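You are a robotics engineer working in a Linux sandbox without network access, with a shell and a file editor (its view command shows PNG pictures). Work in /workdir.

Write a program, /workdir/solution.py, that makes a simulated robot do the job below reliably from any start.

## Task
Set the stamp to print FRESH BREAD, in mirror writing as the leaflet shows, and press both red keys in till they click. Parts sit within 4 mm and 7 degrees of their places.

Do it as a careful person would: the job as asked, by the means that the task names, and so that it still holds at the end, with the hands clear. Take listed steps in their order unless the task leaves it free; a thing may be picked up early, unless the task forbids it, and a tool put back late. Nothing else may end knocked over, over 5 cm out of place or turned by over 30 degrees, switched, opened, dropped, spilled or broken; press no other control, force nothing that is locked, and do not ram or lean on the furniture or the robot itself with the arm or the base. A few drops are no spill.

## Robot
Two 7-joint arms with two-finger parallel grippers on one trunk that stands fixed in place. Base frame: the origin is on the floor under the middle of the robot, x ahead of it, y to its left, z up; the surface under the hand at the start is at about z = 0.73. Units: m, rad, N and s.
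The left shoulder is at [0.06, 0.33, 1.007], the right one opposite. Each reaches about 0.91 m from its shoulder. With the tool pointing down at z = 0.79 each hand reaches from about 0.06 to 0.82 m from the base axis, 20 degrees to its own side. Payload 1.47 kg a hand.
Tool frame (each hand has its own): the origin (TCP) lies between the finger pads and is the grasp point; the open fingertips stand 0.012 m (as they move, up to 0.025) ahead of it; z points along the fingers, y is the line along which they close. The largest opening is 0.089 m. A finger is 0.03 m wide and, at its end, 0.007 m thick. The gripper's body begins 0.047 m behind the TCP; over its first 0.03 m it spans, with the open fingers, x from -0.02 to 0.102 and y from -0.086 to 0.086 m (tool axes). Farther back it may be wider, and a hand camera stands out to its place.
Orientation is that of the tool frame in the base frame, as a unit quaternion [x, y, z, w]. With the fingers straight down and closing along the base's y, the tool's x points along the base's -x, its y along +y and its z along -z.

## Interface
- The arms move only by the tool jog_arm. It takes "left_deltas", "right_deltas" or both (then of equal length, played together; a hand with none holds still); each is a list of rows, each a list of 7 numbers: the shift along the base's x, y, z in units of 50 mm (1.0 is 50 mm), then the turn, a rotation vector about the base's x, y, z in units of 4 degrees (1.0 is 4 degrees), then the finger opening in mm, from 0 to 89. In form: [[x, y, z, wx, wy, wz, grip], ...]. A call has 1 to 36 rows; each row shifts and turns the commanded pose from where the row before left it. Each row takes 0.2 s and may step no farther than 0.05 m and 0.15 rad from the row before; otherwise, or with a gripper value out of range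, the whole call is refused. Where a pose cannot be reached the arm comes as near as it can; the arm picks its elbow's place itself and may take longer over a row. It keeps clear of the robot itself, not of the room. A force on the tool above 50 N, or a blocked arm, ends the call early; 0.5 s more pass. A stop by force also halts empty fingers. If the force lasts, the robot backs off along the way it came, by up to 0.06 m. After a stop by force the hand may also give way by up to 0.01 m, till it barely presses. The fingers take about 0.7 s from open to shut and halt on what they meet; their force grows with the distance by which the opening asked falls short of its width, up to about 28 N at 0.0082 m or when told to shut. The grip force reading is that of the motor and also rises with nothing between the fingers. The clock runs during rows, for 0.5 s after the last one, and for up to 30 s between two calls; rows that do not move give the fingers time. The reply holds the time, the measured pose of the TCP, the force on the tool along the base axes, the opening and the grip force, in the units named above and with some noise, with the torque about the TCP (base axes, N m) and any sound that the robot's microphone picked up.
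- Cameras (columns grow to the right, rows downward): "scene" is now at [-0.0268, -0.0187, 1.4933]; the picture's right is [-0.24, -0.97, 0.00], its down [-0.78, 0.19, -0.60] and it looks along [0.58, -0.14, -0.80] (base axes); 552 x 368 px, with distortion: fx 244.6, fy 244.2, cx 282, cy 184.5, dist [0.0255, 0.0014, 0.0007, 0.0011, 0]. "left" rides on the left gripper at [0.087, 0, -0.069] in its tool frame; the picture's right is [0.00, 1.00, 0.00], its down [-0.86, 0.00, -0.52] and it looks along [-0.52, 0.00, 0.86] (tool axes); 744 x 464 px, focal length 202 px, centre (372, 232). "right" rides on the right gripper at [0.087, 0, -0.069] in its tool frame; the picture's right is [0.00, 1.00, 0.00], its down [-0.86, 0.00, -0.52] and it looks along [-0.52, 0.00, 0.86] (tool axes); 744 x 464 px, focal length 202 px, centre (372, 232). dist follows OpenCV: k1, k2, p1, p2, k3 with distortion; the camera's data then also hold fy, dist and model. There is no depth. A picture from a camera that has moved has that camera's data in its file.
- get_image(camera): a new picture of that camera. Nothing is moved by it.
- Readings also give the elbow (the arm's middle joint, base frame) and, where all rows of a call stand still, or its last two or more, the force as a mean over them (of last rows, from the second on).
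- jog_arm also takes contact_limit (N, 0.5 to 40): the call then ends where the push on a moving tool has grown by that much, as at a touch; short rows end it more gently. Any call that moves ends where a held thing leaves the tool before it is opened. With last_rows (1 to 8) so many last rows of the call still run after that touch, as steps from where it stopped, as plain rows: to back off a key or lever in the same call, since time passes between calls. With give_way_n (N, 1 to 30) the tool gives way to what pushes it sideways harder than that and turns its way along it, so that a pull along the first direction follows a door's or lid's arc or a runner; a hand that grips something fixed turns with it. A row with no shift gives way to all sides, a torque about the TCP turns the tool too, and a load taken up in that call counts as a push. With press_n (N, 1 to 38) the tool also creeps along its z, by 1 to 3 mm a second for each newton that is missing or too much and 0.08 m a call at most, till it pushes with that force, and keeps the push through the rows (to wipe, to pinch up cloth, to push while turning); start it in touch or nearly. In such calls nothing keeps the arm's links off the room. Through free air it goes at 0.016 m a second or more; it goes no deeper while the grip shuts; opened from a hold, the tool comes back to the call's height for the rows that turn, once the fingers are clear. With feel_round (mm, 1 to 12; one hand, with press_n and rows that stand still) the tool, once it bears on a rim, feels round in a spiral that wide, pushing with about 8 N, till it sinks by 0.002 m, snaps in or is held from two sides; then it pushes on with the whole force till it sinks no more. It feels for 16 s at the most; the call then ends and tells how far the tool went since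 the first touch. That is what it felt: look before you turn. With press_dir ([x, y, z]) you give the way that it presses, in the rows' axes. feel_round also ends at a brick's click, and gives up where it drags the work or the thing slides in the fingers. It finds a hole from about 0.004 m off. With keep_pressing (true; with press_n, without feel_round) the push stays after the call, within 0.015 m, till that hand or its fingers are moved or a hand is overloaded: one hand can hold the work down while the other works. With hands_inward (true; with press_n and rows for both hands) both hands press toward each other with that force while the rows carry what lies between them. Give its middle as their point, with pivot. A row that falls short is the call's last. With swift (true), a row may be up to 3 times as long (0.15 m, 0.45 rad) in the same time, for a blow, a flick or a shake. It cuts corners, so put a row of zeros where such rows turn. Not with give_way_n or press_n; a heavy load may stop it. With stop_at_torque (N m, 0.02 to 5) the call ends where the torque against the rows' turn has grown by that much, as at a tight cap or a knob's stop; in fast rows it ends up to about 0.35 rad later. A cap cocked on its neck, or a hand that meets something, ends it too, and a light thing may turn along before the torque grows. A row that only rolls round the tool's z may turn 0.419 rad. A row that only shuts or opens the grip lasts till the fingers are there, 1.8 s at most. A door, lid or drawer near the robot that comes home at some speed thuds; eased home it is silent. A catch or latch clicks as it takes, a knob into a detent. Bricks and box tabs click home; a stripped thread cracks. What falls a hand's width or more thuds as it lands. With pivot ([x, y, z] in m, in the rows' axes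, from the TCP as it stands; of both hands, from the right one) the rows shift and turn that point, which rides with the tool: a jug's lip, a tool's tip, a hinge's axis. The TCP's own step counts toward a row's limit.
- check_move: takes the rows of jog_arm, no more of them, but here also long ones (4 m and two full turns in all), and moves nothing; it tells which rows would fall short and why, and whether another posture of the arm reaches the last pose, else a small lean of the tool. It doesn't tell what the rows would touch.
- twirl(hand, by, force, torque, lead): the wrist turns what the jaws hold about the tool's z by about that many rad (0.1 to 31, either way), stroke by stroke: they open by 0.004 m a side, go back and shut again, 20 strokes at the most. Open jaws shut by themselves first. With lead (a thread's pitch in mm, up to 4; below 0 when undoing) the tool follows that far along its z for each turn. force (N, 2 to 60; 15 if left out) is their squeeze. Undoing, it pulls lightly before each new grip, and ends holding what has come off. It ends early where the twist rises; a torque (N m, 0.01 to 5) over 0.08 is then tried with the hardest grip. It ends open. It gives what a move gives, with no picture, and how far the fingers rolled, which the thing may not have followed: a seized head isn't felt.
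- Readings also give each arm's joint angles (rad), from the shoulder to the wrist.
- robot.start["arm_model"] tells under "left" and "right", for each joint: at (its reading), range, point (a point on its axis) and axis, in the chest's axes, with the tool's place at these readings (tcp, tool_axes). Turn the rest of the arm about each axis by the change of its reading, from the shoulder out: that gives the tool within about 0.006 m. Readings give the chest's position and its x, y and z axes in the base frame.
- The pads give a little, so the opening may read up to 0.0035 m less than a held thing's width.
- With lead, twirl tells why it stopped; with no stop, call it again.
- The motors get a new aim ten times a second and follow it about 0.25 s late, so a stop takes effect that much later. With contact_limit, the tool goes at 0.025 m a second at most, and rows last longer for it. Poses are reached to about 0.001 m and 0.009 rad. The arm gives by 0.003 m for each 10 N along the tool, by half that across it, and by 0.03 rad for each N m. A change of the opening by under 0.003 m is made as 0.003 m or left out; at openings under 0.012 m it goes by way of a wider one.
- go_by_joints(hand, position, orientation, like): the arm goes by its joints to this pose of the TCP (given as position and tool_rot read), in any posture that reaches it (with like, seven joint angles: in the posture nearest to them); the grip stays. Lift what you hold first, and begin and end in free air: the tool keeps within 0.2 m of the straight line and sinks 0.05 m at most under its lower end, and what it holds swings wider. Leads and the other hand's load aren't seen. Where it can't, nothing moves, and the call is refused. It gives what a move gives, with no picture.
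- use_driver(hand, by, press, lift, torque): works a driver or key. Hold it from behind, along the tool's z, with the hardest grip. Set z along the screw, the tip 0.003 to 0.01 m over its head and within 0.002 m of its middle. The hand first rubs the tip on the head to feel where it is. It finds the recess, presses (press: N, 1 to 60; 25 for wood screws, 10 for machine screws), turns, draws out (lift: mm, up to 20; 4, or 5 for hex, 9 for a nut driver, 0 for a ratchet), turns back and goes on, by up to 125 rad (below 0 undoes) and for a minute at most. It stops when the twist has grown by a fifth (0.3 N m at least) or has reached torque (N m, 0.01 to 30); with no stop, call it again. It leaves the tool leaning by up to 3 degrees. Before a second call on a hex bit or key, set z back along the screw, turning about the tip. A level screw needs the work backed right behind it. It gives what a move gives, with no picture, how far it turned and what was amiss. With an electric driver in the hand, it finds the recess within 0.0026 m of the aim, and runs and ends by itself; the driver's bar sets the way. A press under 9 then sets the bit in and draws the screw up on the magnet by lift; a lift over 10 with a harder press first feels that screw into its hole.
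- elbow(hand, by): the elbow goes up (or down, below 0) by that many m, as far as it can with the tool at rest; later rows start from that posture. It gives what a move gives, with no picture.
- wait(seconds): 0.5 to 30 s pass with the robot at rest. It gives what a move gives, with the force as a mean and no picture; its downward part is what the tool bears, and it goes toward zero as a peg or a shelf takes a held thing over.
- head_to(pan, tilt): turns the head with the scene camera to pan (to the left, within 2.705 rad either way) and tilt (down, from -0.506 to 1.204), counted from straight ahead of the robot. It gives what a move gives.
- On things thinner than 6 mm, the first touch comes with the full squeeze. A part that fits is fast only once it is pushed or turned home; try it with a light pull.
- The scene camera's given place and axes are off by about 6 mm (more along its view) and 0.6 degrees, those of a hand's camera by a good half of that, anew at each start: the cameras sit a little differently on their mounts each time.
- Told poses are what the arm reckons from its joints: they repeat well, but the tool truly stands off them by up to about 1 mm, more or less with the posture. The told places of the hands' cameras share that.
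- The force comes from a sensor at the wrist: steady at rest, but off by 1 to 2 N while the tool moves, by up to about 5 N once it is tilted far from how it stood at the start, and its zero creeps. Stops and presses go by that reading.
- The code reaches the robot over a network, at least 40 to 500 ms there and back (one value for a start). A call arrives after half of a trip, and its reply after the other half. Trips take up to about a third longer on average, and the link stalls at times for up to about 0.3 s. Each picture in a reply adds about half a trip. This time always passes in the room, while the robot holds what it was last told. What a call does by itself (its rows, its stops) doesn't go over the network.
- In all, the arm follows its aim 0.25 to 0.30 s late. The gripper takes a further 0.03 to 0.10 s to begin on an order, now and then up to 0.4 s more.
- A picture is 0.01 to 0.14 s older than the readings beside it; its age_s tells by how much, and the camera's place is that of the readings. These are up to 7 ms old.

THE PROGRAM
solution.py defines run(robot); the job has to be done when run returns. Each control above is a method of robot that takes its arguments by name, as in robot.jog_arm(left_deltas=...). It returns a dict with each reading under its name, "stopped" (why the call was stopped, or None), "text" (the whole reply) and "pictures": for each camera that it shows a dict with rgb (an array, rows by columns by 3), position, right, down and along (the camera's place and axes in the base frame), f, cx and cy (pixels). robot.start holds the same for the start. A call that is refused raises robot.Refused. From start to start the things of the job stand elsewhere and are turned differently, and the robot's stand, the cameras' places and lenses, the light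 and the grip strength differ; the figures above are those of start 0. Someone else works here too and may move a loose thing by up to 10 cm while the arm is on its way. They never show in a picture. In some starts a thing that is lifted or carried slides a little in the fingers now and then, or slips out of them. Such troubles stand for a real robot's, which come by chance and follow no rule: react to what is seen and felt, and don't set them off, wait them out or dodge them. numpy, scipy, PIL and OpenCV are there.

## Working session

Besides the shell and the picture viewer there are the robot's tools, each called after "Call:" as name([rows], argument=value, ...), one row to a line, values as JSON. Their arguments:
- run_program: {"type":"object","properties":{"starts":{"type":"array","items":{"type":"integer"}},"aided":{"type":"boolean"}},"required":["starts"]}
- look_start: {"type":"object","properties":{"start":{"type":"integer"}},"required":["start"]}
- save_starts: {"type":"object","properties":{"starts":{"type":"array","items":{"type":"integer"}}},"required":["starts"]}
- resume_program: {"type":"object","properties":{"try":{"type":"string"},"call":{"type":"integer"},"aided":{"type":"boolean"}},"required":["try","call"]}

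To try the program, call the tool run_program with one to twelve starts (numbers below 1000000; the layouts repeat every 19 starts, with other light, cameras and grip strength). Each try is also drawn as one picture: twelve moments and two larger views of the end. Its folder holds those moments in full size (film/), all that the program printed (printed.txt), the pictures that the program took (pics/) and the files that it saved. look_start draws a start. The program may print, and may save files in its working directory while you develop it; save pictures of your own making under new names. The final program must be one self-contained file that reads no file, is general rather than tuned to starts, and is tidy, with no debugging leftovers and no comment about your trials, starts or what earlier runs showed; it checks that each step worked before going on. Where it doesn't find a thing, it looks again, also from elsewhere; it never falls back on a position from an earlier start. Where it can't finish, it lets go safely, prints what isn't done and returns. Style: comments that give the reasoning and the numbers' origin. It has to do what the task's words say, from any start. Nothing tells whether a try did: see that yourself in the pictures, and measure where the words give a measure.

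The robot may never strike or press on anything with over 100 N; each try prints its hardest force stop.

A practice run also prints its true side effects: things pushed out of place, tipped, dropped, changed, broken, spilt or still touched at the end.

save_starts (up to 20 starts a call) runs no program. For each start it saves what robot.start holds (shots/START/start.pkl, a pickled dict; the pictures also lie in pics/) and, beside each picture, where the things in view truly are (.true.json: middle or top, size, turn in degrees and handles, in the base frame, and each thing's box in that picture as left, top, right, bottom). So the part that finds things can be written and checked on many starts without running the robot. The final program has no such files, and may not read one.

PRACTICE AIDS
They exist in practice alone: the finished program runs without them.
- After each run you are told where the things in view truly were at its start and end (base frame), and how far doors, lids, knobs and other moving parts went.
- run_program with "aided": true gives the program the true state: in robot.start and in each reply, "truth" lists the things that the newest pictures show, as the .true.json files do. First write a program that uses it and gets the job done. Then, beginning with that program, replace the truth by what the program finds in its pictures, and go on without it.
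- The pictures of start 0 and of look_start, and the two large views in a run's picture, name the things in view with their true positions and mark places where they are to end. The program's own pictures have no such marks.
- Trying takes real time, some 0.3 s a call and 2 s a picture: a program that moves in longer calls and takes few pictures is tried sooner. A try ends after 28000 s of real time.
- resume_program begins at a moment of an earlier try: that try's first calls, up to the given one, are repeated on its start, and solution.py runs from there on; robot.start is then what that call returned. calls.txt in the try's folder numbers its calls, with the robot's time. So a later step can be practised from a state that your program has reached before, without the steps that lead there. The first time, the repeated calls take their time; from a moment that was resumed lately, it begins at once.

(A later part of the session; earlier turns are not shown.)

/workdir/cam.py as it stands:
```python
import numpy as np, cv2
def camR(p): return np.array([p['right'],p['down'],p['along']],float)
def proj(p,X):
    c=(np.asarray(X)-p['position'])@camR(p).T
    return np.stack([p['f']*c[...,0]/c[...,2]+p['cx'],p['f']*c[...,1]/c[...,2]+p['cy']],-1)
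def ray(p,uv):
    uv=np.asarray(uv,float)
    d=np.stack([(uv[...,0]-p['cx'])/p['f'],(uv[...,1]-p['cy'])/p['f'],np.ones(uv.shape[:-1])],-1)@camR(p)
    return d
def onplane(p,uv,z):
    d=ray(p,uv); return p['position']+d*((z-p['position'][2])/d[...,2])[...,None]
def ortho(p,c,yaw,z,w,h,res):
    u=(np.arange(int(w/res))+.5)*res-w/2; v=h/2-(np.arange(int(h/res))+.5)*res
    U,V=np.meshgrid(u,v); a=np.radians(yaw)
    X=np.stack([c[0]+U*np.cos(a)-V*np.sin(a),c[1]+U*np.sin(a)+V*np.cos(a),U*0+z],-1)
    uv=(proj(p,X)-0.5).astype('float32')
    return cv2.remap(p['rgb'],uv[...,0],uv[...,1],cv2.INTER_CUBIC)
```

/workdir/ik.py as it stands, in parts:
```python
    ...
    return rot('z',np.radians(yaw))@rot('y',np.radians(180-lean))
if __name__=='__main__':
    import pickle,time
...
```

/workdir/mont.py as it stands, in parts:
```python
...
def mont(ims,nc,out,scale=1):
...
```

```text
go left [0.524 0.053 0.832] err [ 0.3  0.1 -0.2] dq [ 0.03  0.   -0.04 -0.    0.02  0.   -0.02] None dt 5.6 max dq 4.3 minz 0.824
go left [0.582 0.058 0.832] err [ 0.5 -0.1  0.2] dq [-0.    0.    0.   -0.01 -0.    0.01 -0.  ] None dt 1.4 max dq 0.5 minz 0.831
go left [0.675 0.068 0.832] err [ 0.  -0.2  0.4] dq [-0.03  0.    0.04 -0.   -0.04  0.    0.02] None dt 5.9 max dq 4.5 minz 0.832
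go left [0.707 0.143 0.832] err [0.3 0.  0.3] dq [-0.01  0.    0.01 -0.   -0.    0.    0.  ] None dt 3.4 max dq 2.3 minz 0.832
go left [0.574 0.162 0.832] err [ 0.  -0.4 -0.3] dq [ 0.04  0.   -0.04  0.    0.02 -0.   -0.01] None dt 4.2 max dq 3.0 minz 0.832
go left [0.555 0.234 0.832] err [0.1 0.1 0. ] dq [-0.06 -0.    0.06  0.   -0.02 -0.    0.01] None dt 5.3 max dq 3.9 minz 0.831
go left [0.36 0.3  1.02] err [ 0.1 -0.2 -0.1] dq [-0.01 -0.    0.01  0.    0.   -0.   -0.  ] None dt 2.4 max dq 1.4 minz 0.892
go right [ 0.685 -0.118  0.85 ] err [ 0.1  0.4 -0.5] dq [ 0.  0. -0. -0.  0.  0.  0.] None dt 2.4 max dq 1.4 minz 0.85
go right [ 0.685 -0.118  0.85 ] err [ 0.3 -0.3  0.2] dq [-0.01 -0.    0.02  0.   -0.01 -0.    0.  ] None dt 2.6 max dq 1.6 minz 0.849
go right [ 0.685 -0.118  0.85 ] err [0.3 0.  0.3] dq [ 0.01  0.   -0.02 -0.    0.02  0.   -0.01] None dt 2.7 max dq 1.6 minz 0.85
go right [ 0.685 -0.118  0.85 ] err [ 0.   0.3 -0.6] dq [ 0.02 -0.   -0.02  0.    0.02 -0.   -0.  ] None dt 6.1 max dq 4.7 minz 0.85
go right [ 0.479 -0.313  0.832] err [-0.7 -0.1  0.1] dq [-0.01 -0.    0.02  0.01 -0.   -0.    0.  ] None dt 2.1 max dq 1.2 minz 0.832
go right [ 0.814 -0.299  0.821] err [0.4 0.3 0.3] dq [-0.    0.    0.   -0.01 -0.    0.01  0.  ] None dt 1.9 max dq 1.0 minz 0.821
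go right [ 0.555 -0.252  0.832] err [-0.3 -0.1 -0.1] dq [-0.03  0.    0.03 -0.   -0.02  0.01  0.01] None dt 4.4 max dq 3.2 minz 0.821
go right [ 0.54  -0.202  0.832] err [-0.3  0.2 -0.4] dq [-0.01  0.    0.01  0.   -0.   -0.   -0.  ] None dt 4.1 max dq 2.9 minz 0.83
go right [ 0.439 -0.157  0.832] err [ 0.  -0.2 -0.3] dq [ 0.09 -0.01 -0.09 -0.    0.01  0.   -0.01] None dt 4.1 max dq 2.9 minz 0.831
go right [ 0.543 -0.129  0.832] err [-0.2  0.1  0.1] dq [-0.01 -0.    0.01  0.   -0.01  0.    0.01] None dt 2.1 max dq 0.9 minz 0.832
go right [ 0.552 -0.005  0.832] err [0.1 0.4 0.1] dq [ 0.02  0.   -0.02 -0.01  0.01  0.01 -0.01] None dt 3.7 max dq 2.6 minz 0.832
go right [ 0.36 -0.3   1.02] err [-0.6  0.  -0.3] dq [-0. -0.  0.  0.  0.  0. -0.] None dt 2.0 max dq 1.1 minz 0.892

start 17: the program ran to its end; ended at 95 s after 62 calls; force stops 0; side effects: none; picture: runs/006_start17/film.png
truly, at the start (base frame, m): word stamp middle [0.578, 0.121, 0.749], turned -91.0 degrees; letter h block middle [0.721, 0.113, 0.744], turned 40.0 degrees; letter s block middle [0.435, 0.19, 0.744], turned 69.0 degrees; letter e block middle [0.539, -0.199, 0.744], turned -109.0 degrees; letter r block middle [0.458, 0.079, 0.744], turned 144.0 degrees; letter f block middle [0.729, 0.381, 0.744], turned 174.0 degrees; letter d block middle [0.621, -0.089, 0.744], turned -108.0 degrees; letter a block middle [0.764, 0.235, 0.744], turned -103.0 degrees; letter e block middle [0.656, 0.423, 0.744], turned -123.0 degrees; letter r block middle [0.341, 0.201, 0.744], turned 50.0 degrees; letter b block middle [0.683, -0.162, 0.744], turned 171.0 degrees; red lock key middle [0.6, 0.3, 0.738], turned 88.0 degrees; red lock key middle [0.672, 0.252, 0.738], turned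 -153.0 degrees; letter n block middle [0.555, -0.052, 0.744], turned -1.0 degrees; brass bearing middle [0.545, -0.345, 0.742], turned -85.0 degrees; blue bearing middle [0.62, -0.345, 0.747], turned -94.0 degrees
truly, at the end (base frame, m): word stamp middle [0.578, 0.121, 0.749], turned -91.0 degrees; letter h block middle [0.721, 0.113, 0.744], turned 40.0 degrees; letter s block middle [0.435, 0.19, 0.744], turned 69.0 degrees; letter e block middle [0.538, -0.297, 0.744], turned -116.0 degrees; letter r block middle [0.458, 0.079, 0.744], turned 144.0 degrees; letter f block middle [0.729, 0.381, 0.744], turned 174.0 degrees; letter d block middle [0.621, -0.089, 0.744], turned -108.0 degrees; letter a block middle [0.764, 0.235, 0.744], turned -103.0 degrees; letter e block middle [0.656, 0.423, 0.744], turned -123.0 degrees; letter r block middle [0.341, 0.201, 0.744], turned 50.0 degrees; letter b block middle [0.683, -0.162, 0.744], turned 171.0 degrees; red lock key middle [0.6, 0.3, 0.738], turned 88.0 degrees; red lock key middle [0.672, 0.252, 0.738], turned -153.0 degrees; brass bearing middle [0.545, -0.345, 0.742], turned -85.0 degrees; brass bearing middle [0.545, -0.41, 0.742], turned -95.0 degrees; letter p block middle [0.555, 0.434, 0.744], turned -84.0 degrees
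0.5 minz 0.832
go left [0.688 0.102 0.824] err [-0.4 -0.2 -0.4] dq [ 0.01  0.   -0.01  0.    0.02 -0.   -0.01] None dt 2.3 max dq 1.2 minz 0.824
go left [0.435 0.19  0.832] err [-0.4  0.2  0.2] dq [ 0.07 -0.01 -0.07  0.01  0.   -0.01 -0.  ] None dt 1.7 max dq 0.8 minz 0.824
go left [0.341 0.201 0.832] err [-0.4 -0.1 -0.3] dq [-0.03 -0.    0.03  0.    0.01 -0.   -0.01] None dt 1.3 max dq 0.3 minz 0.832
go left [0.725 0.24  0.821] err [ 0.1 -0.5  0. ] dq [-0.01  0.    0.01 -0.   -0.03 -0.    0.03] None dt 2.3 max dq 1.3 minz 0.821
go left [0.672 0.252 0.832] err [ 0.4  0.7 -0.5] dq [-0.03  0.    0.04 -0.   -0.02  0.    0.01] None dt 3.7 max dq 2.6 minz 0.816
go left [0.6   0.3   0.832] err [-0.1  0.7  0. ] dq [-0.01  0.    0.01 -0.   -0.    0.    0.  ] None dt 2.0 max dq 1.0 minz 0.832
go left [0.729 0.381 0.832] err [ 0.   0.2 -0.4] dq [ 0.    0.   -0.01 -0.    0.    0.   -0.  ] None dt 1.9 max dq 0.7 minz 0.832
go left [0.656 0.423 0.832] err [-0.8 -0.6  0. ] dq [-0.02 -0.    0.03  0.   -0.02 -0.    0.01] None dt 1.4 max dq 0.4 minz 0.832
go left [0.555 0.434 0.832] err [ 0.1 -0.4  0.4] dq [-0.01 -0.    0.01  0.   -0.01 -0.    0.01] None dt 1.5 max dq 0.4 minz 0.832
go left [0.36 0.3  1.02] err [-0.6  0.   0.3] dq [-0.01 -0.    0.01  0.    0.   -0.    0.  ] None dt 2.9 max dq 1.9 minz 0.892
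go right [0.578 0.121 0.85 ] err [ 0.   0.1 -0.3] dq [-0.02  0.    0.03 -0.   -0.02  0.    0.01] None dt 2.6 max dq 1.5 minz 0.85
go right [0.578 0.121 0.85 ] err [-0.6  0.3 -0.3] dq [-0.03 -0.    0.05  0.01 -0.05 -0.    0.02] None dt 2.7 max dq 1.6 minz 0.85
go right [0.578 0.121 0.85 ] err [-0.2  0.4  0. ] dq [ 0.02 -0.   -0.04  0.    0.04 -0.   -0.02] None dt 6.1 max dq 4.7 minz 0.849
go right [0.578 0.121 0.85 ] err [-0.3 -0.1  0.2] dq [-0.02  0.    0.03 -0.   -0.03  0.    0.01] None dt 2.6 max dq 1.6 minz 0.85
go right [ 0.539 -0.199  0.832] err [ 0.3 -0.4  0.4] dq [ 0.   -0.   -0.    0.    0.   -0.01  0.  ] None dt 2.7 max dq 1.5 minz 0.832
go right [ 0.683 -0.162  0.832] err [ 0.2 -0.2 -0.2] dq [-0.03  0.    0.04 -0.   -0.03  0.    0.02] None dt 6.3 max dq 4.9 minz 0.832
go right [ 0.621 -0.089  0.832] err [-0.2 -0.4  0.2] dq [-0.   -0.    0.    0.01 -0.   -0.01  0.  ] None dt 3.0 max dq 1.9 minz 0.832
go right [ 0.555 -0.052  0.832] err [-0.4  0.2  0. ] dq [-0.01 -0.    0.02  0.   -0.01 -0.    0.  ] None dt 2.8 max dq 1.8 minz 0.832
go right [ 0.36 -0.3   1.02] err [-0.5 -0.7  0. ] dq [-0.01 -0.    0.    0.    0.    0.   -0.01] None dt 3.8 max dq 2.7 minz 0.892
```

```bash
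cd /workdir; cat > data.py <<'EOF'
import pickle,glob,re
def logs():
    out={}
    for f in sorted(glob.glob('runs/005_*/log.pkl')+glob.glob('runs/006_*/log.pkl')):
        out[int(re.search(r'start(\d+)',f).group(1))]=pickle.load(open(f,'rb'))
    return out
EOF
python3 -c "
from data import *;from mont import *
D=logs()
mont([D[s][0][k][1]['rgb'] for s,k in [(1,1),(2,3),(5,0),(6,3),(8,1),(17,3)]],2,'v/a.png')
"
```

```text
(no output)
```

View /workdir/v/a.png

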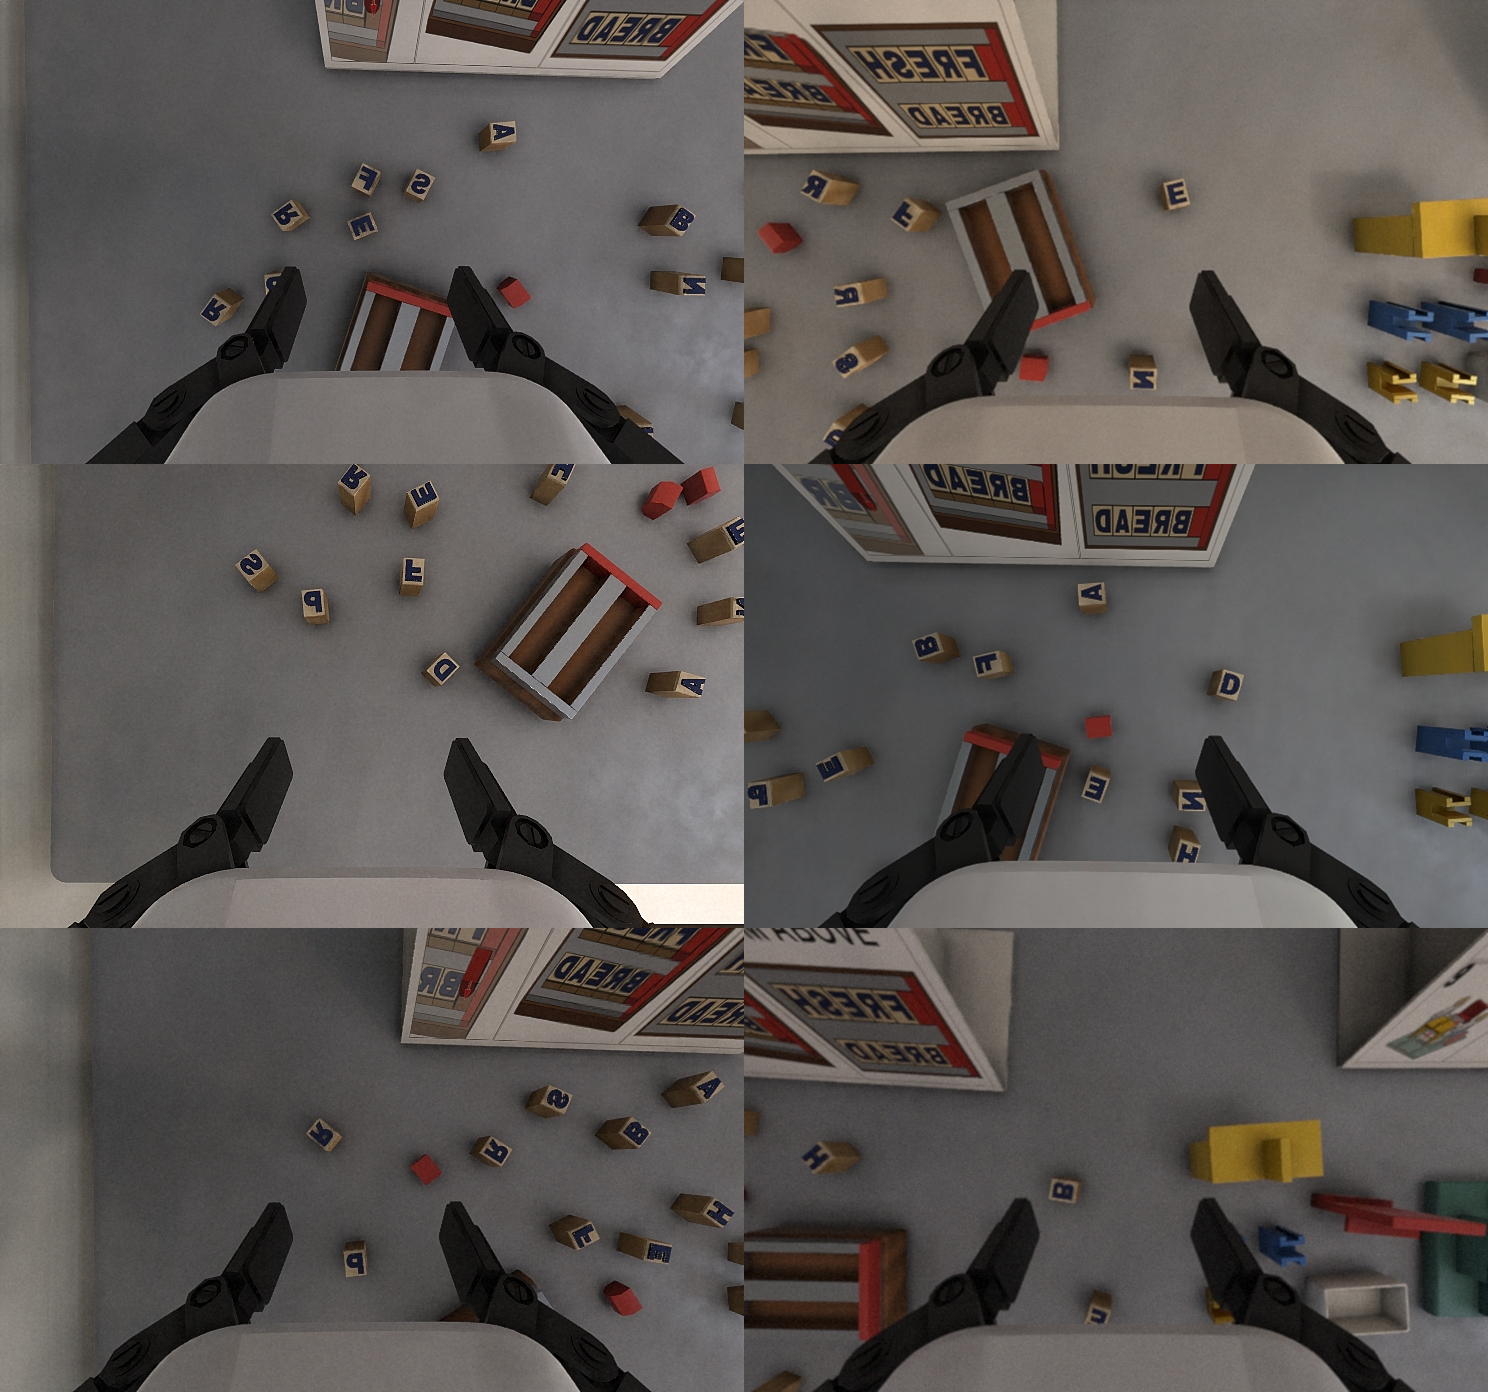

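```bash
cd /workdir; cat > fit1.py <<'EOF'
import pickle,numpy as np,cv2
from scipy.optimize import least_squares
from scipy.spatial.transform import Rotation as Rot
from scipy.ndimage import map_coordinates,gaussian_filter
from cam import *;from mont import *;from data import *
np.set_printoptions(precision=2,suppress=True,linewidth=160)
def corrected(p,he):
    R=camR(p); q=dict(p); q['position']=p['position']+he[:3]@R
    R2=Rot.from_rotvec(he[3:6]).as_matrix().T@R
    q['right'],q['down'],q['along']=R2; q['f']=p['f']*(1+he[6])
    return q
def edges():
    yi,yo,xg,xr,xro,yr,zr,zg=.0105,.0415,-.0689,.0689,.0787,.052,.768,.768; E=[]
    for s in (1,-1):
        E.append(((-.06,s*yi,zg),(.06,s*yi,zg),(0,-s,0),'B'))
        E.append(((-.06,s*yo,zg),(.06,s*yo,zg),(0,s,0),'B'))
        E.append(((xg,s*.014,zg),(xg,s*.038,zg),(-1,0,0),'B'))
        E.append(((xr,s*.014,zr),(xr,s*.038,zr),(1,0,0),'R'))
        E.append(((.072,s*yr,zr),(.077,s*yr,zr),(0,-s,0),'C'))
    E.append(((xro,-.045,zr),(xro,.045,zr),(-1,0,0),'C'))
    X=[];N=[];C=[];I=[]
    for k,(a,b,n,c) in enumerate(E):
        m=[30,30,8,8,3][k%5] if k<10 else 24
        for t in np.linspace(0,1,m): X.append(np.array(a)*(1-t)+np.array(b)*t);N.append(n);C.append(c);I.append(k)
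    return np.array(X),np.array(N,float),np.array(C),np.array(I)
X,N,C,I=edges()
def world(X,pose,vec=False):
    R=Rot.from_euler('z',pose[2]).as_matrix(); return X@R.T+(0 if vec else np.array([pose[0],pose[1],0]))
def ba(P,st,free_f=False):
  x=np.r_[st['centre'][:2],np.radians(st['yaw']),np.zeros(7)]
  for it,rng in enumerate([12,8,4,3,2,2]):
    obs=[]
    for k,p in enumerate(P):
        q=corrected(p,x[3:]); f=p['rgb'].astype(float)
        ch={'B':f[...,2],'R':f[...,0],'C':f[...,0]-f[...,2]}
        uv=proj(q,world(X,x)); un=proj(q,world(X+N*1e-3,x))-uv; ut=proj(q,world(X+np.cross(N,[0,0,1])*1e-3,x))-uv
        n=np.stack([ut[:,1],-ut[:,0]],1); n/=np.linalg.norm(n,axis=1)[:,None]; n*=np.sign((n*un).sum(1))[:,None]
        s=np.arange(-rng-1,rng+1.01,.25); pts=uv[:,None]+s[None,:,None]*n[:,None]-0.5
        prof=np.zeros(pts.shape[:2])
        for c in ch:
            g=gaussian_filter(ch[c],.7); prof[C==c]=map_coordinates(g,[pts[C==c][...,1],pts[C==c][...,0]],order=3,mode='nearest')
        g=np.gradient(prof,axis=1)*4; j=g[:,4:-4].argmax(1)+4; a=np.arange(len(j))
        off=s[j]+.25*np.clip(.5*(g[a,j-1]-g[a,j+1])/(g[a,j-1]-2*g[a,j]+g[a,j+1]-1e-9),-1,1)
        ok=(g[a,j]>3)&(np.abs(off)<rng-.1)&~((uv[:,1]>258)&(np.abs(uv[:,0]-372)>55))
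        obs.append((ok,uv+off[:,None]*n,n))
    def res(x):
        r=[((proj(corrected(p,x[3:]),world(X,x))-m)*n).sum(1)[ok]/.3 for p,(ok,m,n) in zip(P,obs)]
        r.append(x[3:]/np.r_[[.003]*3,[.006]*3,.02 if free_f else 1e-5]); return np.concatenate(r)
    s=least_squares(res,x,loss='soft_l1',x_scale=1e-3); x=s.x
  return x,np.median(np.abs(s.fun))*.3
if __name__=='__main__':
  D=logs(); HE={}
  for s,(L,T) in D.items():
    st=[t for t in T if 'stamp' in t['name']][0]
    for h in ('left','right'):
        P=[l[1] for l in L if l[0]==h and l[3]=='cal']
        if not P: continue
        x,e=ba(P,st); HE[s,h]=x; x2,e2=ba(P,st,True)
        print(s,h,(x[:2]-st['centre'][:2])*1e3,round(np.degrees(x[2])-st['yaw'],2),x[3:6]*1e3,np.degrees(x[6:9]),round(e,2),'| f%',round(x2[9]*100,2),round(e2,2))
  pickle.dump(HE,open('he.pkl','wb'))
EOF
python3 fit1.py
```

```text
0 left [-0.    0.79] -0.23 [-2.85 -3.6   4.19] [0.03 0.12 0.07] 0.16 | f% -0.87 0.16
0 right [-0.21  0.29] -0.55 [-1.92  0.65 -6.57] [ 0.07 -0.02  0.04] 0.15 | f% -0.87 0.14
1 left [-0.57 -0.93] -0.27 [-3.04  0.77 -9.43] [-0.1   0.13  0.1 ] 0.14 | f% 1.51 0.14
13 left [-2.27 -1.  ] -0.28 [ 0.71  0.51 -1.32] [-0.56  0.22  0.83] 0.24 | f% -0.08 0.24
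13 right [0.25 0.02] -0.5 [-1.32  2.29 -3.1 ] [ 0.11 -0.25  0.12] 0.19 | f% 0.38 0.19
15 right [ 0.4  -0.13] -0.32 [-2.14 -1.43  2.75] [0.04 0.13 0.2 ] 0.16 | f% -0.24 0.16
17 left [-0.87  0.42] -0.31 [ 1.16 -1.18 -5.24] [0.23 0.07 0.44] 0.17 | f% -1.24 0.16
17 right [0.47 0.19] 0.15 [-0.22 -1.23  0.59] [-0.48  0.24  0.02] 0.26 | f% -1.05 0.26
2 right [-0.4   0.66] 0.33 [ 2.1  -0.4   0.82] [-0.1  -0.38 -0.1 ] 0.22 | f% -0.82 0.21
4 left [ 0.64 -0.56] 0.45 [-1.5  -0.27 10.5 ] [-0.06 -0.08 -0.18] 0.15 | f% 0.13 0.16
4 right [ 0.02 -0.31] 0.15 [-1.35 -4.19 -1.  ] [0.1  0.27 0.09] 0.17 | f% 2.14 0.17
5 left [0.33 0.19] -0.14 [ 2.34 -0.95  0.85] [ 0.41 -0.04 -0.15] 0.16 | f% -0.36 0.16
5 right [-0.11  0.33] 0.12 [ 4.02 -2.5  -6.51] [ 0.09 -0.02 -0.07] 0.28 | f% -0.25 0.28
6 left [-0.66  0.62] 0.41 [-1.44  3.69 -1.88] [ 0.26  0.23 -0.08] 0.21 | f% 0.42 0.21
6 right [-0.18  0.11] 0.59 [-1.68 -0.39  0.78] [-0.08 -0.39 -1.  ] 0.15 | f% 0.83 0.15
8 left [ 2.12 -0.13] 0.43 [ 2.38 -1.96 -3.78] [0.31 0.5  0.21] 0.14 | f% -0.08 0.14
8 right [-0.08 -0.28] 0.1 [ 0.2  -0.37  1.79] [-0.56  0.35 -0.01] 0.15 | f% -0.69 0.15
```

```bash
cd /workdir; cat > fing.py <<'EOF'
from fit1 import *
D=logs(); HE=pickle.load(open('he.pkl','rb'))
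def toolcam(l):
    p=l[1]; R=Rot.from_quat(l[2][l[0]+'_tool_rot']).as_matrix(); t=np.array(l[2][l[0]+'_position'])
    return (p['position']-t)@R, camR(p)@R
if __name__=='__main__':
    A=[toolcam(l) for s in D for l in D[s][0]]
    np.set_printoptions(precision=5)
    print(np.mean([a[0] for a in A],0),np.std([a[0] for a in A],0),np.mean([a[1] for a in A],0),np.std([a[1] for a in A],0))
    for s,h in [(5,'left')]:
        ims=[l[1]['rgb'] for l in D[s][0] if l[0]==h and l[3] in('cal','survey')]
        m=np.median(ims,0).astype('uint8')
        ims2=[l[1]['rgb'] for l in D[s][0] if l[0]==h and l[3] not in('cal','survey')]
        m2=np.median(ims2,0).astype('uint8')
        mont([gam(m,.5)[250:464,60:400],gam(m2,.5)[250:464,60:400]],1,'v/a.png',3.5)
EOF
python3 fing.py
```

```text
[ 0.08668  0.00001 -0.06942] [0.00044 0.00045 0.0006 ] [[-0.00015  1.       0.00013]
 [-0.85592 -0.00005 -0.51711]
 [-0.51711 -0.00018  0.85593]] [[0.00149 0.00004 0.00121]
 [0.00065 0.00148 0.00107]
 [0.00107 0.00121 0.00065]]
```

View /workdir/v/a.png

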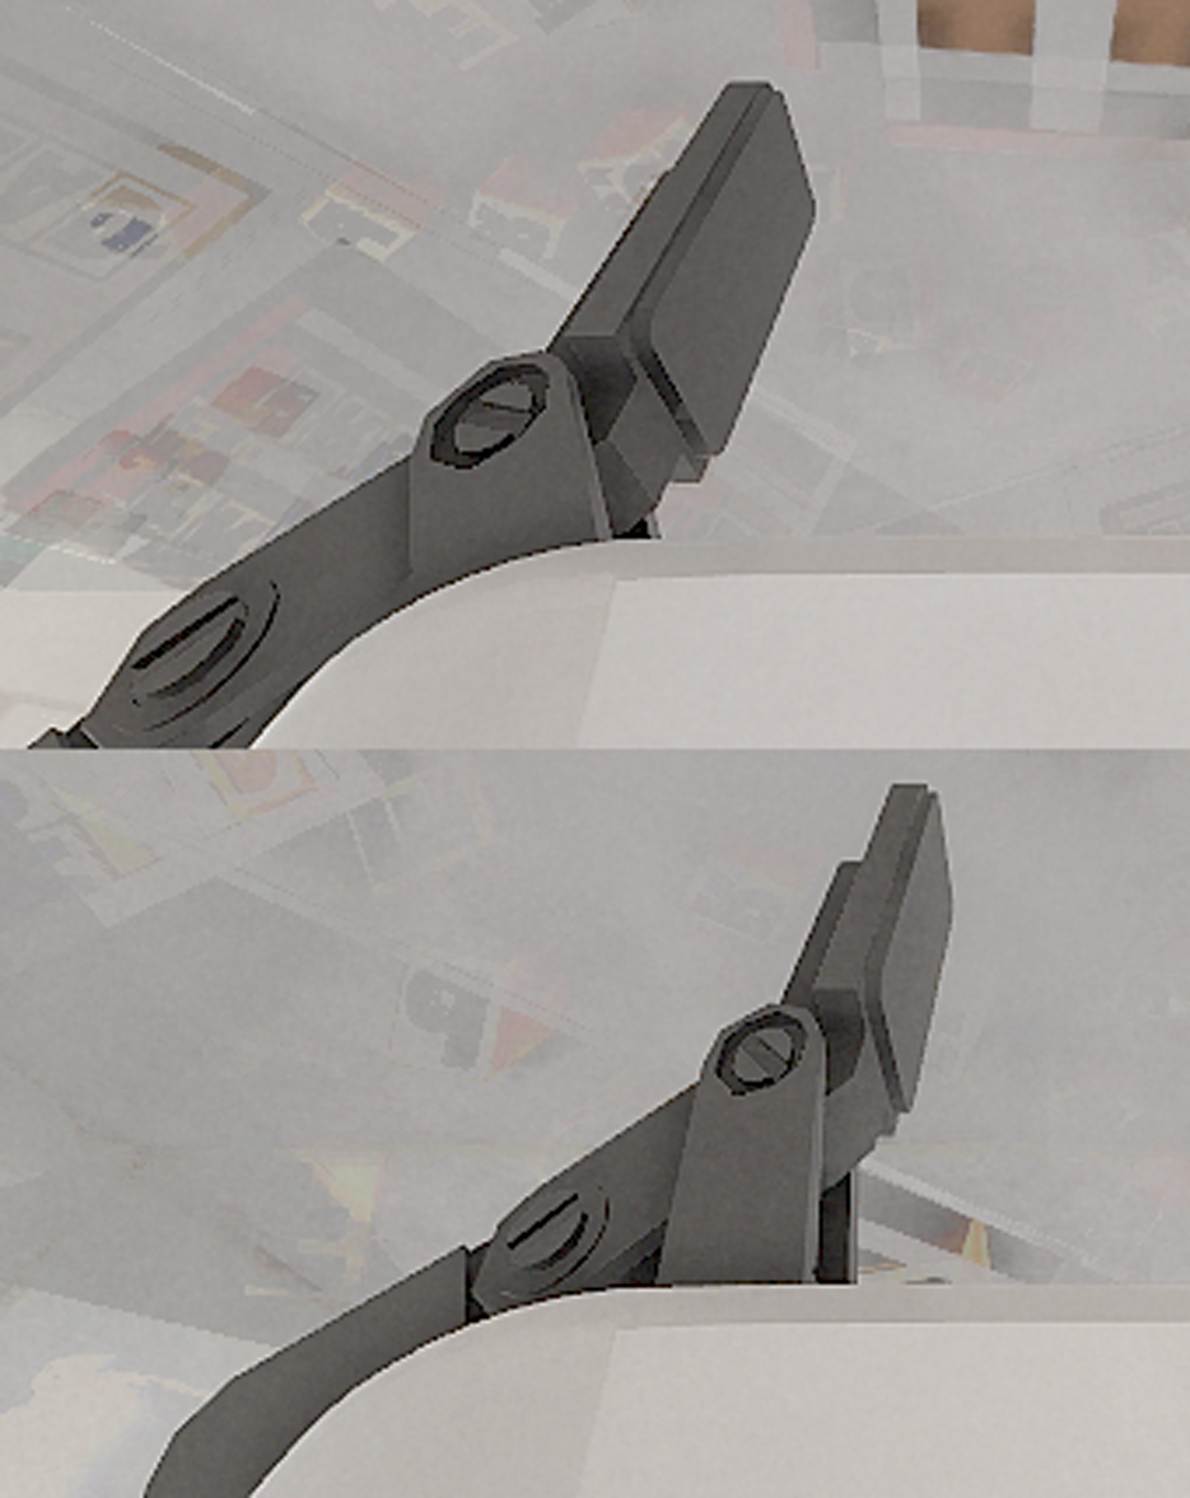

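```bash
cd /workdir; cat > fing2.py <<'EOF'
from fing import *
import sys
from scipy.sparse import lil_matrix
np.set_printoptions(precision=2,suppress=True,linewidth=160)
for s in (0,5):
    for h in ('left','right'):
        A=[toolcam(l) for l in D[s][0] if l[0]==h]
        print(s,h,np.mean([a[0] for a in A],0)*1e3,np.std([a[0] for a in A],0)*1e3,np.degrees(Rot.from_matrix(np.mean([a[1] for a in A],0)@np.array([[0,1,0],[-.85592,0,-.51711],[-.51711,0,.85592]]).T).as_rotvec()))
def tcam(s,h):
    A=[toolcam(l) for l in D[s][0] if l[0]==h]
    R=Rot.from_matrix(np.mean([a[1] for a in A],0)).as_matrix()
    return dict(position=np.mean([a[0] for a in A],0),right=R[0],down=R[1],along=R[2],f=201.7,cx=372.,cy=232.)
def med(s,h): return np.median([l[1]['rgb'] for l in D[s][0] if l[0]==h and l[3] in('cal','survey')],0).mean(2)
segs=[((786,108),(811,192),1,-.0444),((809,230),(726,436),1,-.0444),((736,82),(764,82),0,.016),((720,94),(681,157),0,.016),((655,186),(558,334),0,.011),((395,466),(195,586),0,.011),((134,642),(96,705),0,.011),
      ((580,543),(500,562),0,.03),((480,569),(400,607),0,.03),((380,618),(320,664),0,.03)]
c=corrected(tcam(5,'left'),HE[5,'left'][3:])
E=[]
for a,b,ax,v in segs:
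    e=[]
    for p in (a,b):
        d=ray(c,np.array(p)/3.5+[60,250]); e.append(c['position']+d*(v-c['position'][ax])/d[ax])
    E.append(e)
E=np.array(E); 
bright=np.array([1,1,1,-1,-1,-1,-1,-1,-1,-1]) # +1: bright on the left of a->b in the picture
for k in range(len(E)):
    if bright[k]<0: E[k]=E[k][::-1].copy()
def pts(E,m=8):
    M=E[:,::-1]*[1,-1,1]; A=np.concatenate([E,M]); t=np.linspace(0,1,m)[None,:,None]
    return (A[:,:1]*(1-t)+A[:,1:]*t).reshape(-1,3),np.repeat(A[:,1]-A[:,0],m,0)
def search(g,cam,X,T,rng):
    uv=proj(cam,X); t=proj(cam,X+T*.01)-uv; n=np.stack([t[:,1],-t[:,0]],1); n/=np.linalg.norm(n,axis=1)[:,None]
    s=np.arange(-rng-1,rng+1.01,.25); p=uv[:,None]+s[None,:,None]*n[:,None]-.5
    prof=map_coordinates(g,[p[...,1],p[...,0]],order=3,mode='nearest'); G=np.gradient(prof,axis=1)*4
    j=G[:,4:-4].argmax(1)+4; a=np.arange(len(j)); off=s[j]+.25*np.clip(.5*(G[a,j-1]-G[a,j+1])/(G[a,j-1]-2*G[a,j]+G[a,j+1]-1e-9),-1,1)
    return (G[a,j]>3)&(np.abs(off)<rng-.1)&(uv[:,1]<460),uv+off[:,None]*n,n
K=list(HE); G={k:gaussian_filter(med(*k),.7) for k in K}; TC={k:tcam(*k) for k in K}
# stamp information per camera, as Gaussian prior on he
def stampprior(k):
    P=[l[1] for l in D[k[0]][0] if l[0]==k[1] and l[3]=='cal']; x0=HE[k]; J=[]
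    from fit1 import X as SX
    for i in range(9):
        d=np.zeros(10); d[i]=1e-5
        J.append(np.concatenate([(proj(corrected(p,(x0+d)[3:]),world(SX[::20],x0+d))-proj(corrected(p,x0[3:]),world(SX[::20],x0))).ravel()/1e-5/.5 for p in P]))
    J=np.array(J).T; H=J.T@J; Hs=H[3:,3:]-H[3:,:3]@np.linalg.solve(H[:3,:3],H[:3,3:])
    w,V=np.linalg.eigh(Hs); return (V*np.sqrt(np.maximum(w,0))).T
SP={k:stampprior(k) for k in K}
SIG=np.r_[[.004]*3,[.006]*3]
def solo(k,E,x,rngs,prior):
    X,T=pts(E)
    for rng in rngs:
        ok,m,n=search(G[k],corrected(TC[k],np.r_[x[:6],0]),X,T,rng)
        f=lambda x:np.r_[(((proj(corrected(TC[k],np.r_[x[:6],0]),X)-m)*n).sum(1)+x[6])[ok]/.3,x[:6]/SIG,x[6]/.3,SP[k]@(x[:6]-HE[k][3:9])*prior]
        s=least_squares(f,x,loss='soft_l1',x_scale=np.r_[[1e-3]*6,.3]); x=s.x
    return x,np.median(np.abs(s.fun[:ok.sum()]))*.3,ok.mean()
xs={k:solo(k,E,np.r_[HE[k][3:9],0],[6,3],1)[0] for k in K}
E0=E.copy()
for it in range(4):
    X,T=pts(E); ob={k:search(G[k],corrected(TC[k],np.r_[xs[k][:6],0]),X,T,[5,3,2,2][it]) for k in K}
    def f(v):
        Ev=v[:E.size].reshape(E.shape); X=pts(Ev)[0]; d=Ev-E0; t=E0[:,1]-E0[:,0]; t/=np.linalg.norm(t,axis=1)[:,None]
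        r=[d.ravel()/.004,(d*t[:,None]).sum(2).ravel()/.0003,(d[:,0]-d[:,1]).ravel()/.001]
        for i,k in enumerate(K):
            x=v[E.size+7*i:E.size+7*i+7]; ok,m,n=ob[k]
            r+=[(((proj(corrected(TC[k],np.r_[x[:6],0]),X)-m)*n).sum(1)+x[6])[ok]/.3,x[:6]/SIG,[x[6]/.3],SP[k]@(x[:6]-HE[k][3:9])]
        return np.concatenate(r)
    v=np.r_[E.ravel(),np.concatenate([xs[k] for k in K])]
    s=least_squares(f,v,loss='soft_l1',x_scale=np.r_[[1e-3]*E.size,([1e-3]*6+[.3])*len(K)],max_nfev=25); v=s.x
    E=v[:E.size].reshape(E.shape); xs={k:v[E.size+7*i:E.size+7*i+7] for i,k in enumerate(K)}
print((E*1e3).reshape(-1,6))
for k in K:
    x,e,fr=solo(k,E,xs[k],[3,2],0); j=xs[k]
    tg=np.array([[0,0,.04],[0,0,.09]])
    def shift(a,b):
        ca,cb=corrected(TC[k],np.r_[a[:6],0]),corrected(TC[k],np.r_[b[:6],0]); d=ray(cb,proj(ca,tg)); return ((cb['position']+d*((tg[:,2]-cb['position'][2])/d[:,2])[:,None]-tg)[:,:2]*1e3).ravel()
    print(k,j[:3]*1e3,np.degrees(j[3:6]),'solo-joint',(x-j)[:3]*1e3,np.degrees((x-j)[3:6]),'b',round(x[6],2),round(e,2),round(fr,2),'vs stampBA',shift(x,HE[k][3:9]))
pickle.dump((E,xs),open('fing.pkl','wb'))
EOF
time python3 fing2.py
```

```text
0 left [ 86.56  -0.29 -69.04] [0.49 0.65 0.29] [ 0.04  0.03 -0.06]
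0 right [ 86.7    0.04 -70.07] [0.29 0.5  0.31] [ 0.01  0.03 -0.02]
5 left [ 86.8    0.06 -69.13] [0.45 0.68 0.3 ] [-0.05 -0.01  0.  ]
5 right [ 86.72   0.   -69.69] [0.32 0.3  0.33] [-0.02  0.03 -0.  ]
[[  9.46 -43.86   9.05  -9.56 -43.97   9.16]
 [-12.87 -43.92   7.79 -12.89 -43.82 -22.8 ]
 [ 16.11 -49.76   8.95  16.08 -45.66   8.89]
 [ 16.78 -50.79  -4.01  16.63 -50.8    7.6 ]
 [  9.16 -57.48 -24.17   9.07 -57.43  -4.46]
 [  9.88 -72.08 -44.84   9.92 -63.14 -35.92]
 [  7.35 -75.87 -53.45   7.63 -76.4  -49.81]
 [  9.76 -37.06 -41.    10.16 -32.57 -40.08]
 [ 24.41 -40.6  -50.05  21.96 -37.58 -47.37]
 [ 24.72 -44.41 -52.39  24.53 -42.23 -50.81]]
(0, 'left') [-2.26 -3.61  3.98] [ 0.09 -0.    0.03] solo-joint [-0.01  0.09 -0.02] [0.09 0.01 0.  ] b 0.01 0.08 0.71 vs stampBA [-0.32 -0.34 -0.45 -0.24]
(0, 'right') [-2.31  0.32 -6.17] [-0.01  0.13 -0.24] solo-joint [0.01 0.03 0.01] [ 0.04 -0.    0.  ] b 0.08 0.08 0.79 vs stampBA [-0.31 -0.07 -0.16 -0.05]
(1, 'left') [-3.81  0.31 -9.72] [-0.24  0.26  0.13] solo-joint [ 0.    0.03 -0.01] [ 0.04 -0.01  0.  ] b 0.14 0.1 0.92 vs stampBA [-0.18  0.44 -0.13  0.34]
(13, 'left') [ 1.69  1.08 -1.02] [-0.33 -0.07  0.14] solo-joint [ 0.03  0.05 -0.03] [ 0.06 -0.02  0.01] b 0.01 0.06 0.79 vs stampBA [-0.13 -0.49 -0.31  0.04]
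(13, 'right') [-2.64  1.54 -1.81] [-0.02  0.2  -0.32] solo-joint [ 0.05  0.03 -0.01] [ 0.05 -0.02  0.01] b -0.12 0.08 0.78 vs stampBA [-0.85  0.1  -0.46 -0.04]
(15, 'right') [-2.3  -1.45  2.99] [0.05 0.22 0.12] solo-joint [-0.05  0.01  0.01] [ 0.02  0.03 -0.01] b 0.01 0.08 0.69 vs stampBA [-0.14 -0.08 -0.09 -0.13]
(17, 'left') [ 0.68 -1.58 -4.76] [0.17 0.23 0.16] solo-joint [-0.01  0.05 -0.04] [0.06 0.01 0.  ] b 0.02 0.09 0.83 vs stampBA [-0.48 -0.03 -0.34 -0.03]
(17, 'right') [ 0.14 -0.27  0.51] [-0.22  0.22 -0.1 ] solo-joint [-0.04 -0.09  0.06] [-0.08  0.02 -0.01] b -0.24 0.11 0.72 vs stampBA [ 0.53 -0.36  0.32 -0.3 ]
(2, 'right') [ 1.41 -0.01  0.4 ] [-0.07 -0.1  -0.27] solo-joint [ 0.01 -0.06  0.05] [-0.06  0.    0.01] b -0.08 0.09 0.78 vs stampBA [ 0.54 -0.04  0.44 -0.17]
(4, 'left') [-1.5  -0.29 10.4 ] [-0.07 -0.06 -0.07] solo-joint [-0.55 -0.05  0.09] [-0.03  0.24 -0.11] b 0.06 0.09 0.64 vs stampBA [ 0.06 -0.03  0.08 -0.22]
(4, 'right') [-1.73 -4.5  -0.87] [-0.03  0.41 -0.16] solo-joint [-0.   -0.07  0.06] [-0.07  0.   -0.  ] b -0.01 0.06 0.72 vs stampBA [ 0.12 -0.05  0.31 -0.05]
(5, 'left') [ 1.47 -0.61 -0.23] [ 0.35  0.17 -0.21] solo-joint [ 0.   -0.08  0.07] [-0.07 -0.   -0.  ] b 0.17 0.09 0.89 vs stampBA [0.91 0.39 0.72 0.26]
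(5, 'right') [ 3.69 -2.6  -5.7 ] [ 0.09  0.13 -0.18] solo-joint [-0.18  0.   -0.  ] [ 0.    0.08 -0.03] b -0.26 0.08 0.7 vs stampBA [-0.28 -0.15 -0.1  -0.24]
(6, 'left') [-1.11  3.35 -1.41] [ 0.19  0.14 -0.17] solo-joint [0.   0.03 0.  ] [0.05 0.   0.  ] b -0.08 0.07 0.76 vs stampBA [-0.4  -0.11 -0.26 -0.  ]
(6, 'right') [-1.88 -0.14  0.53] [-0.02 -0.3  -0.65] solo-joint [-0.05 -0.03  0.02] [-0.04  0.03 -0.  ] b 0.06 0.08 0.75 vs stampBA [ 0.27  0.08  0.18 -0.17]
(8, 'left') [ 3.18 -1.63 -4.54] [0.24 0.3  0.3 ] solo-joint [-0.   -0.05  0.02] [-0.06  0.01  0.  ] b 0.11 0.06 0.81 vs stampBA [ 0.91 -0.26  0.77 -0.17]
(8, 'right') [ 0.41 -0.23  1.62] [-0.52  0.32 -0.2 ] solo-joint [ 0.    0.03 -0.02] [0.03 0.   0.01] b 0.11 0.13 0.78 vs stampBA [ 0.02 -0.23 -0.08 -0.13]
real	0m9.668s
user	0m14.410s
sys	0m0.310s
```

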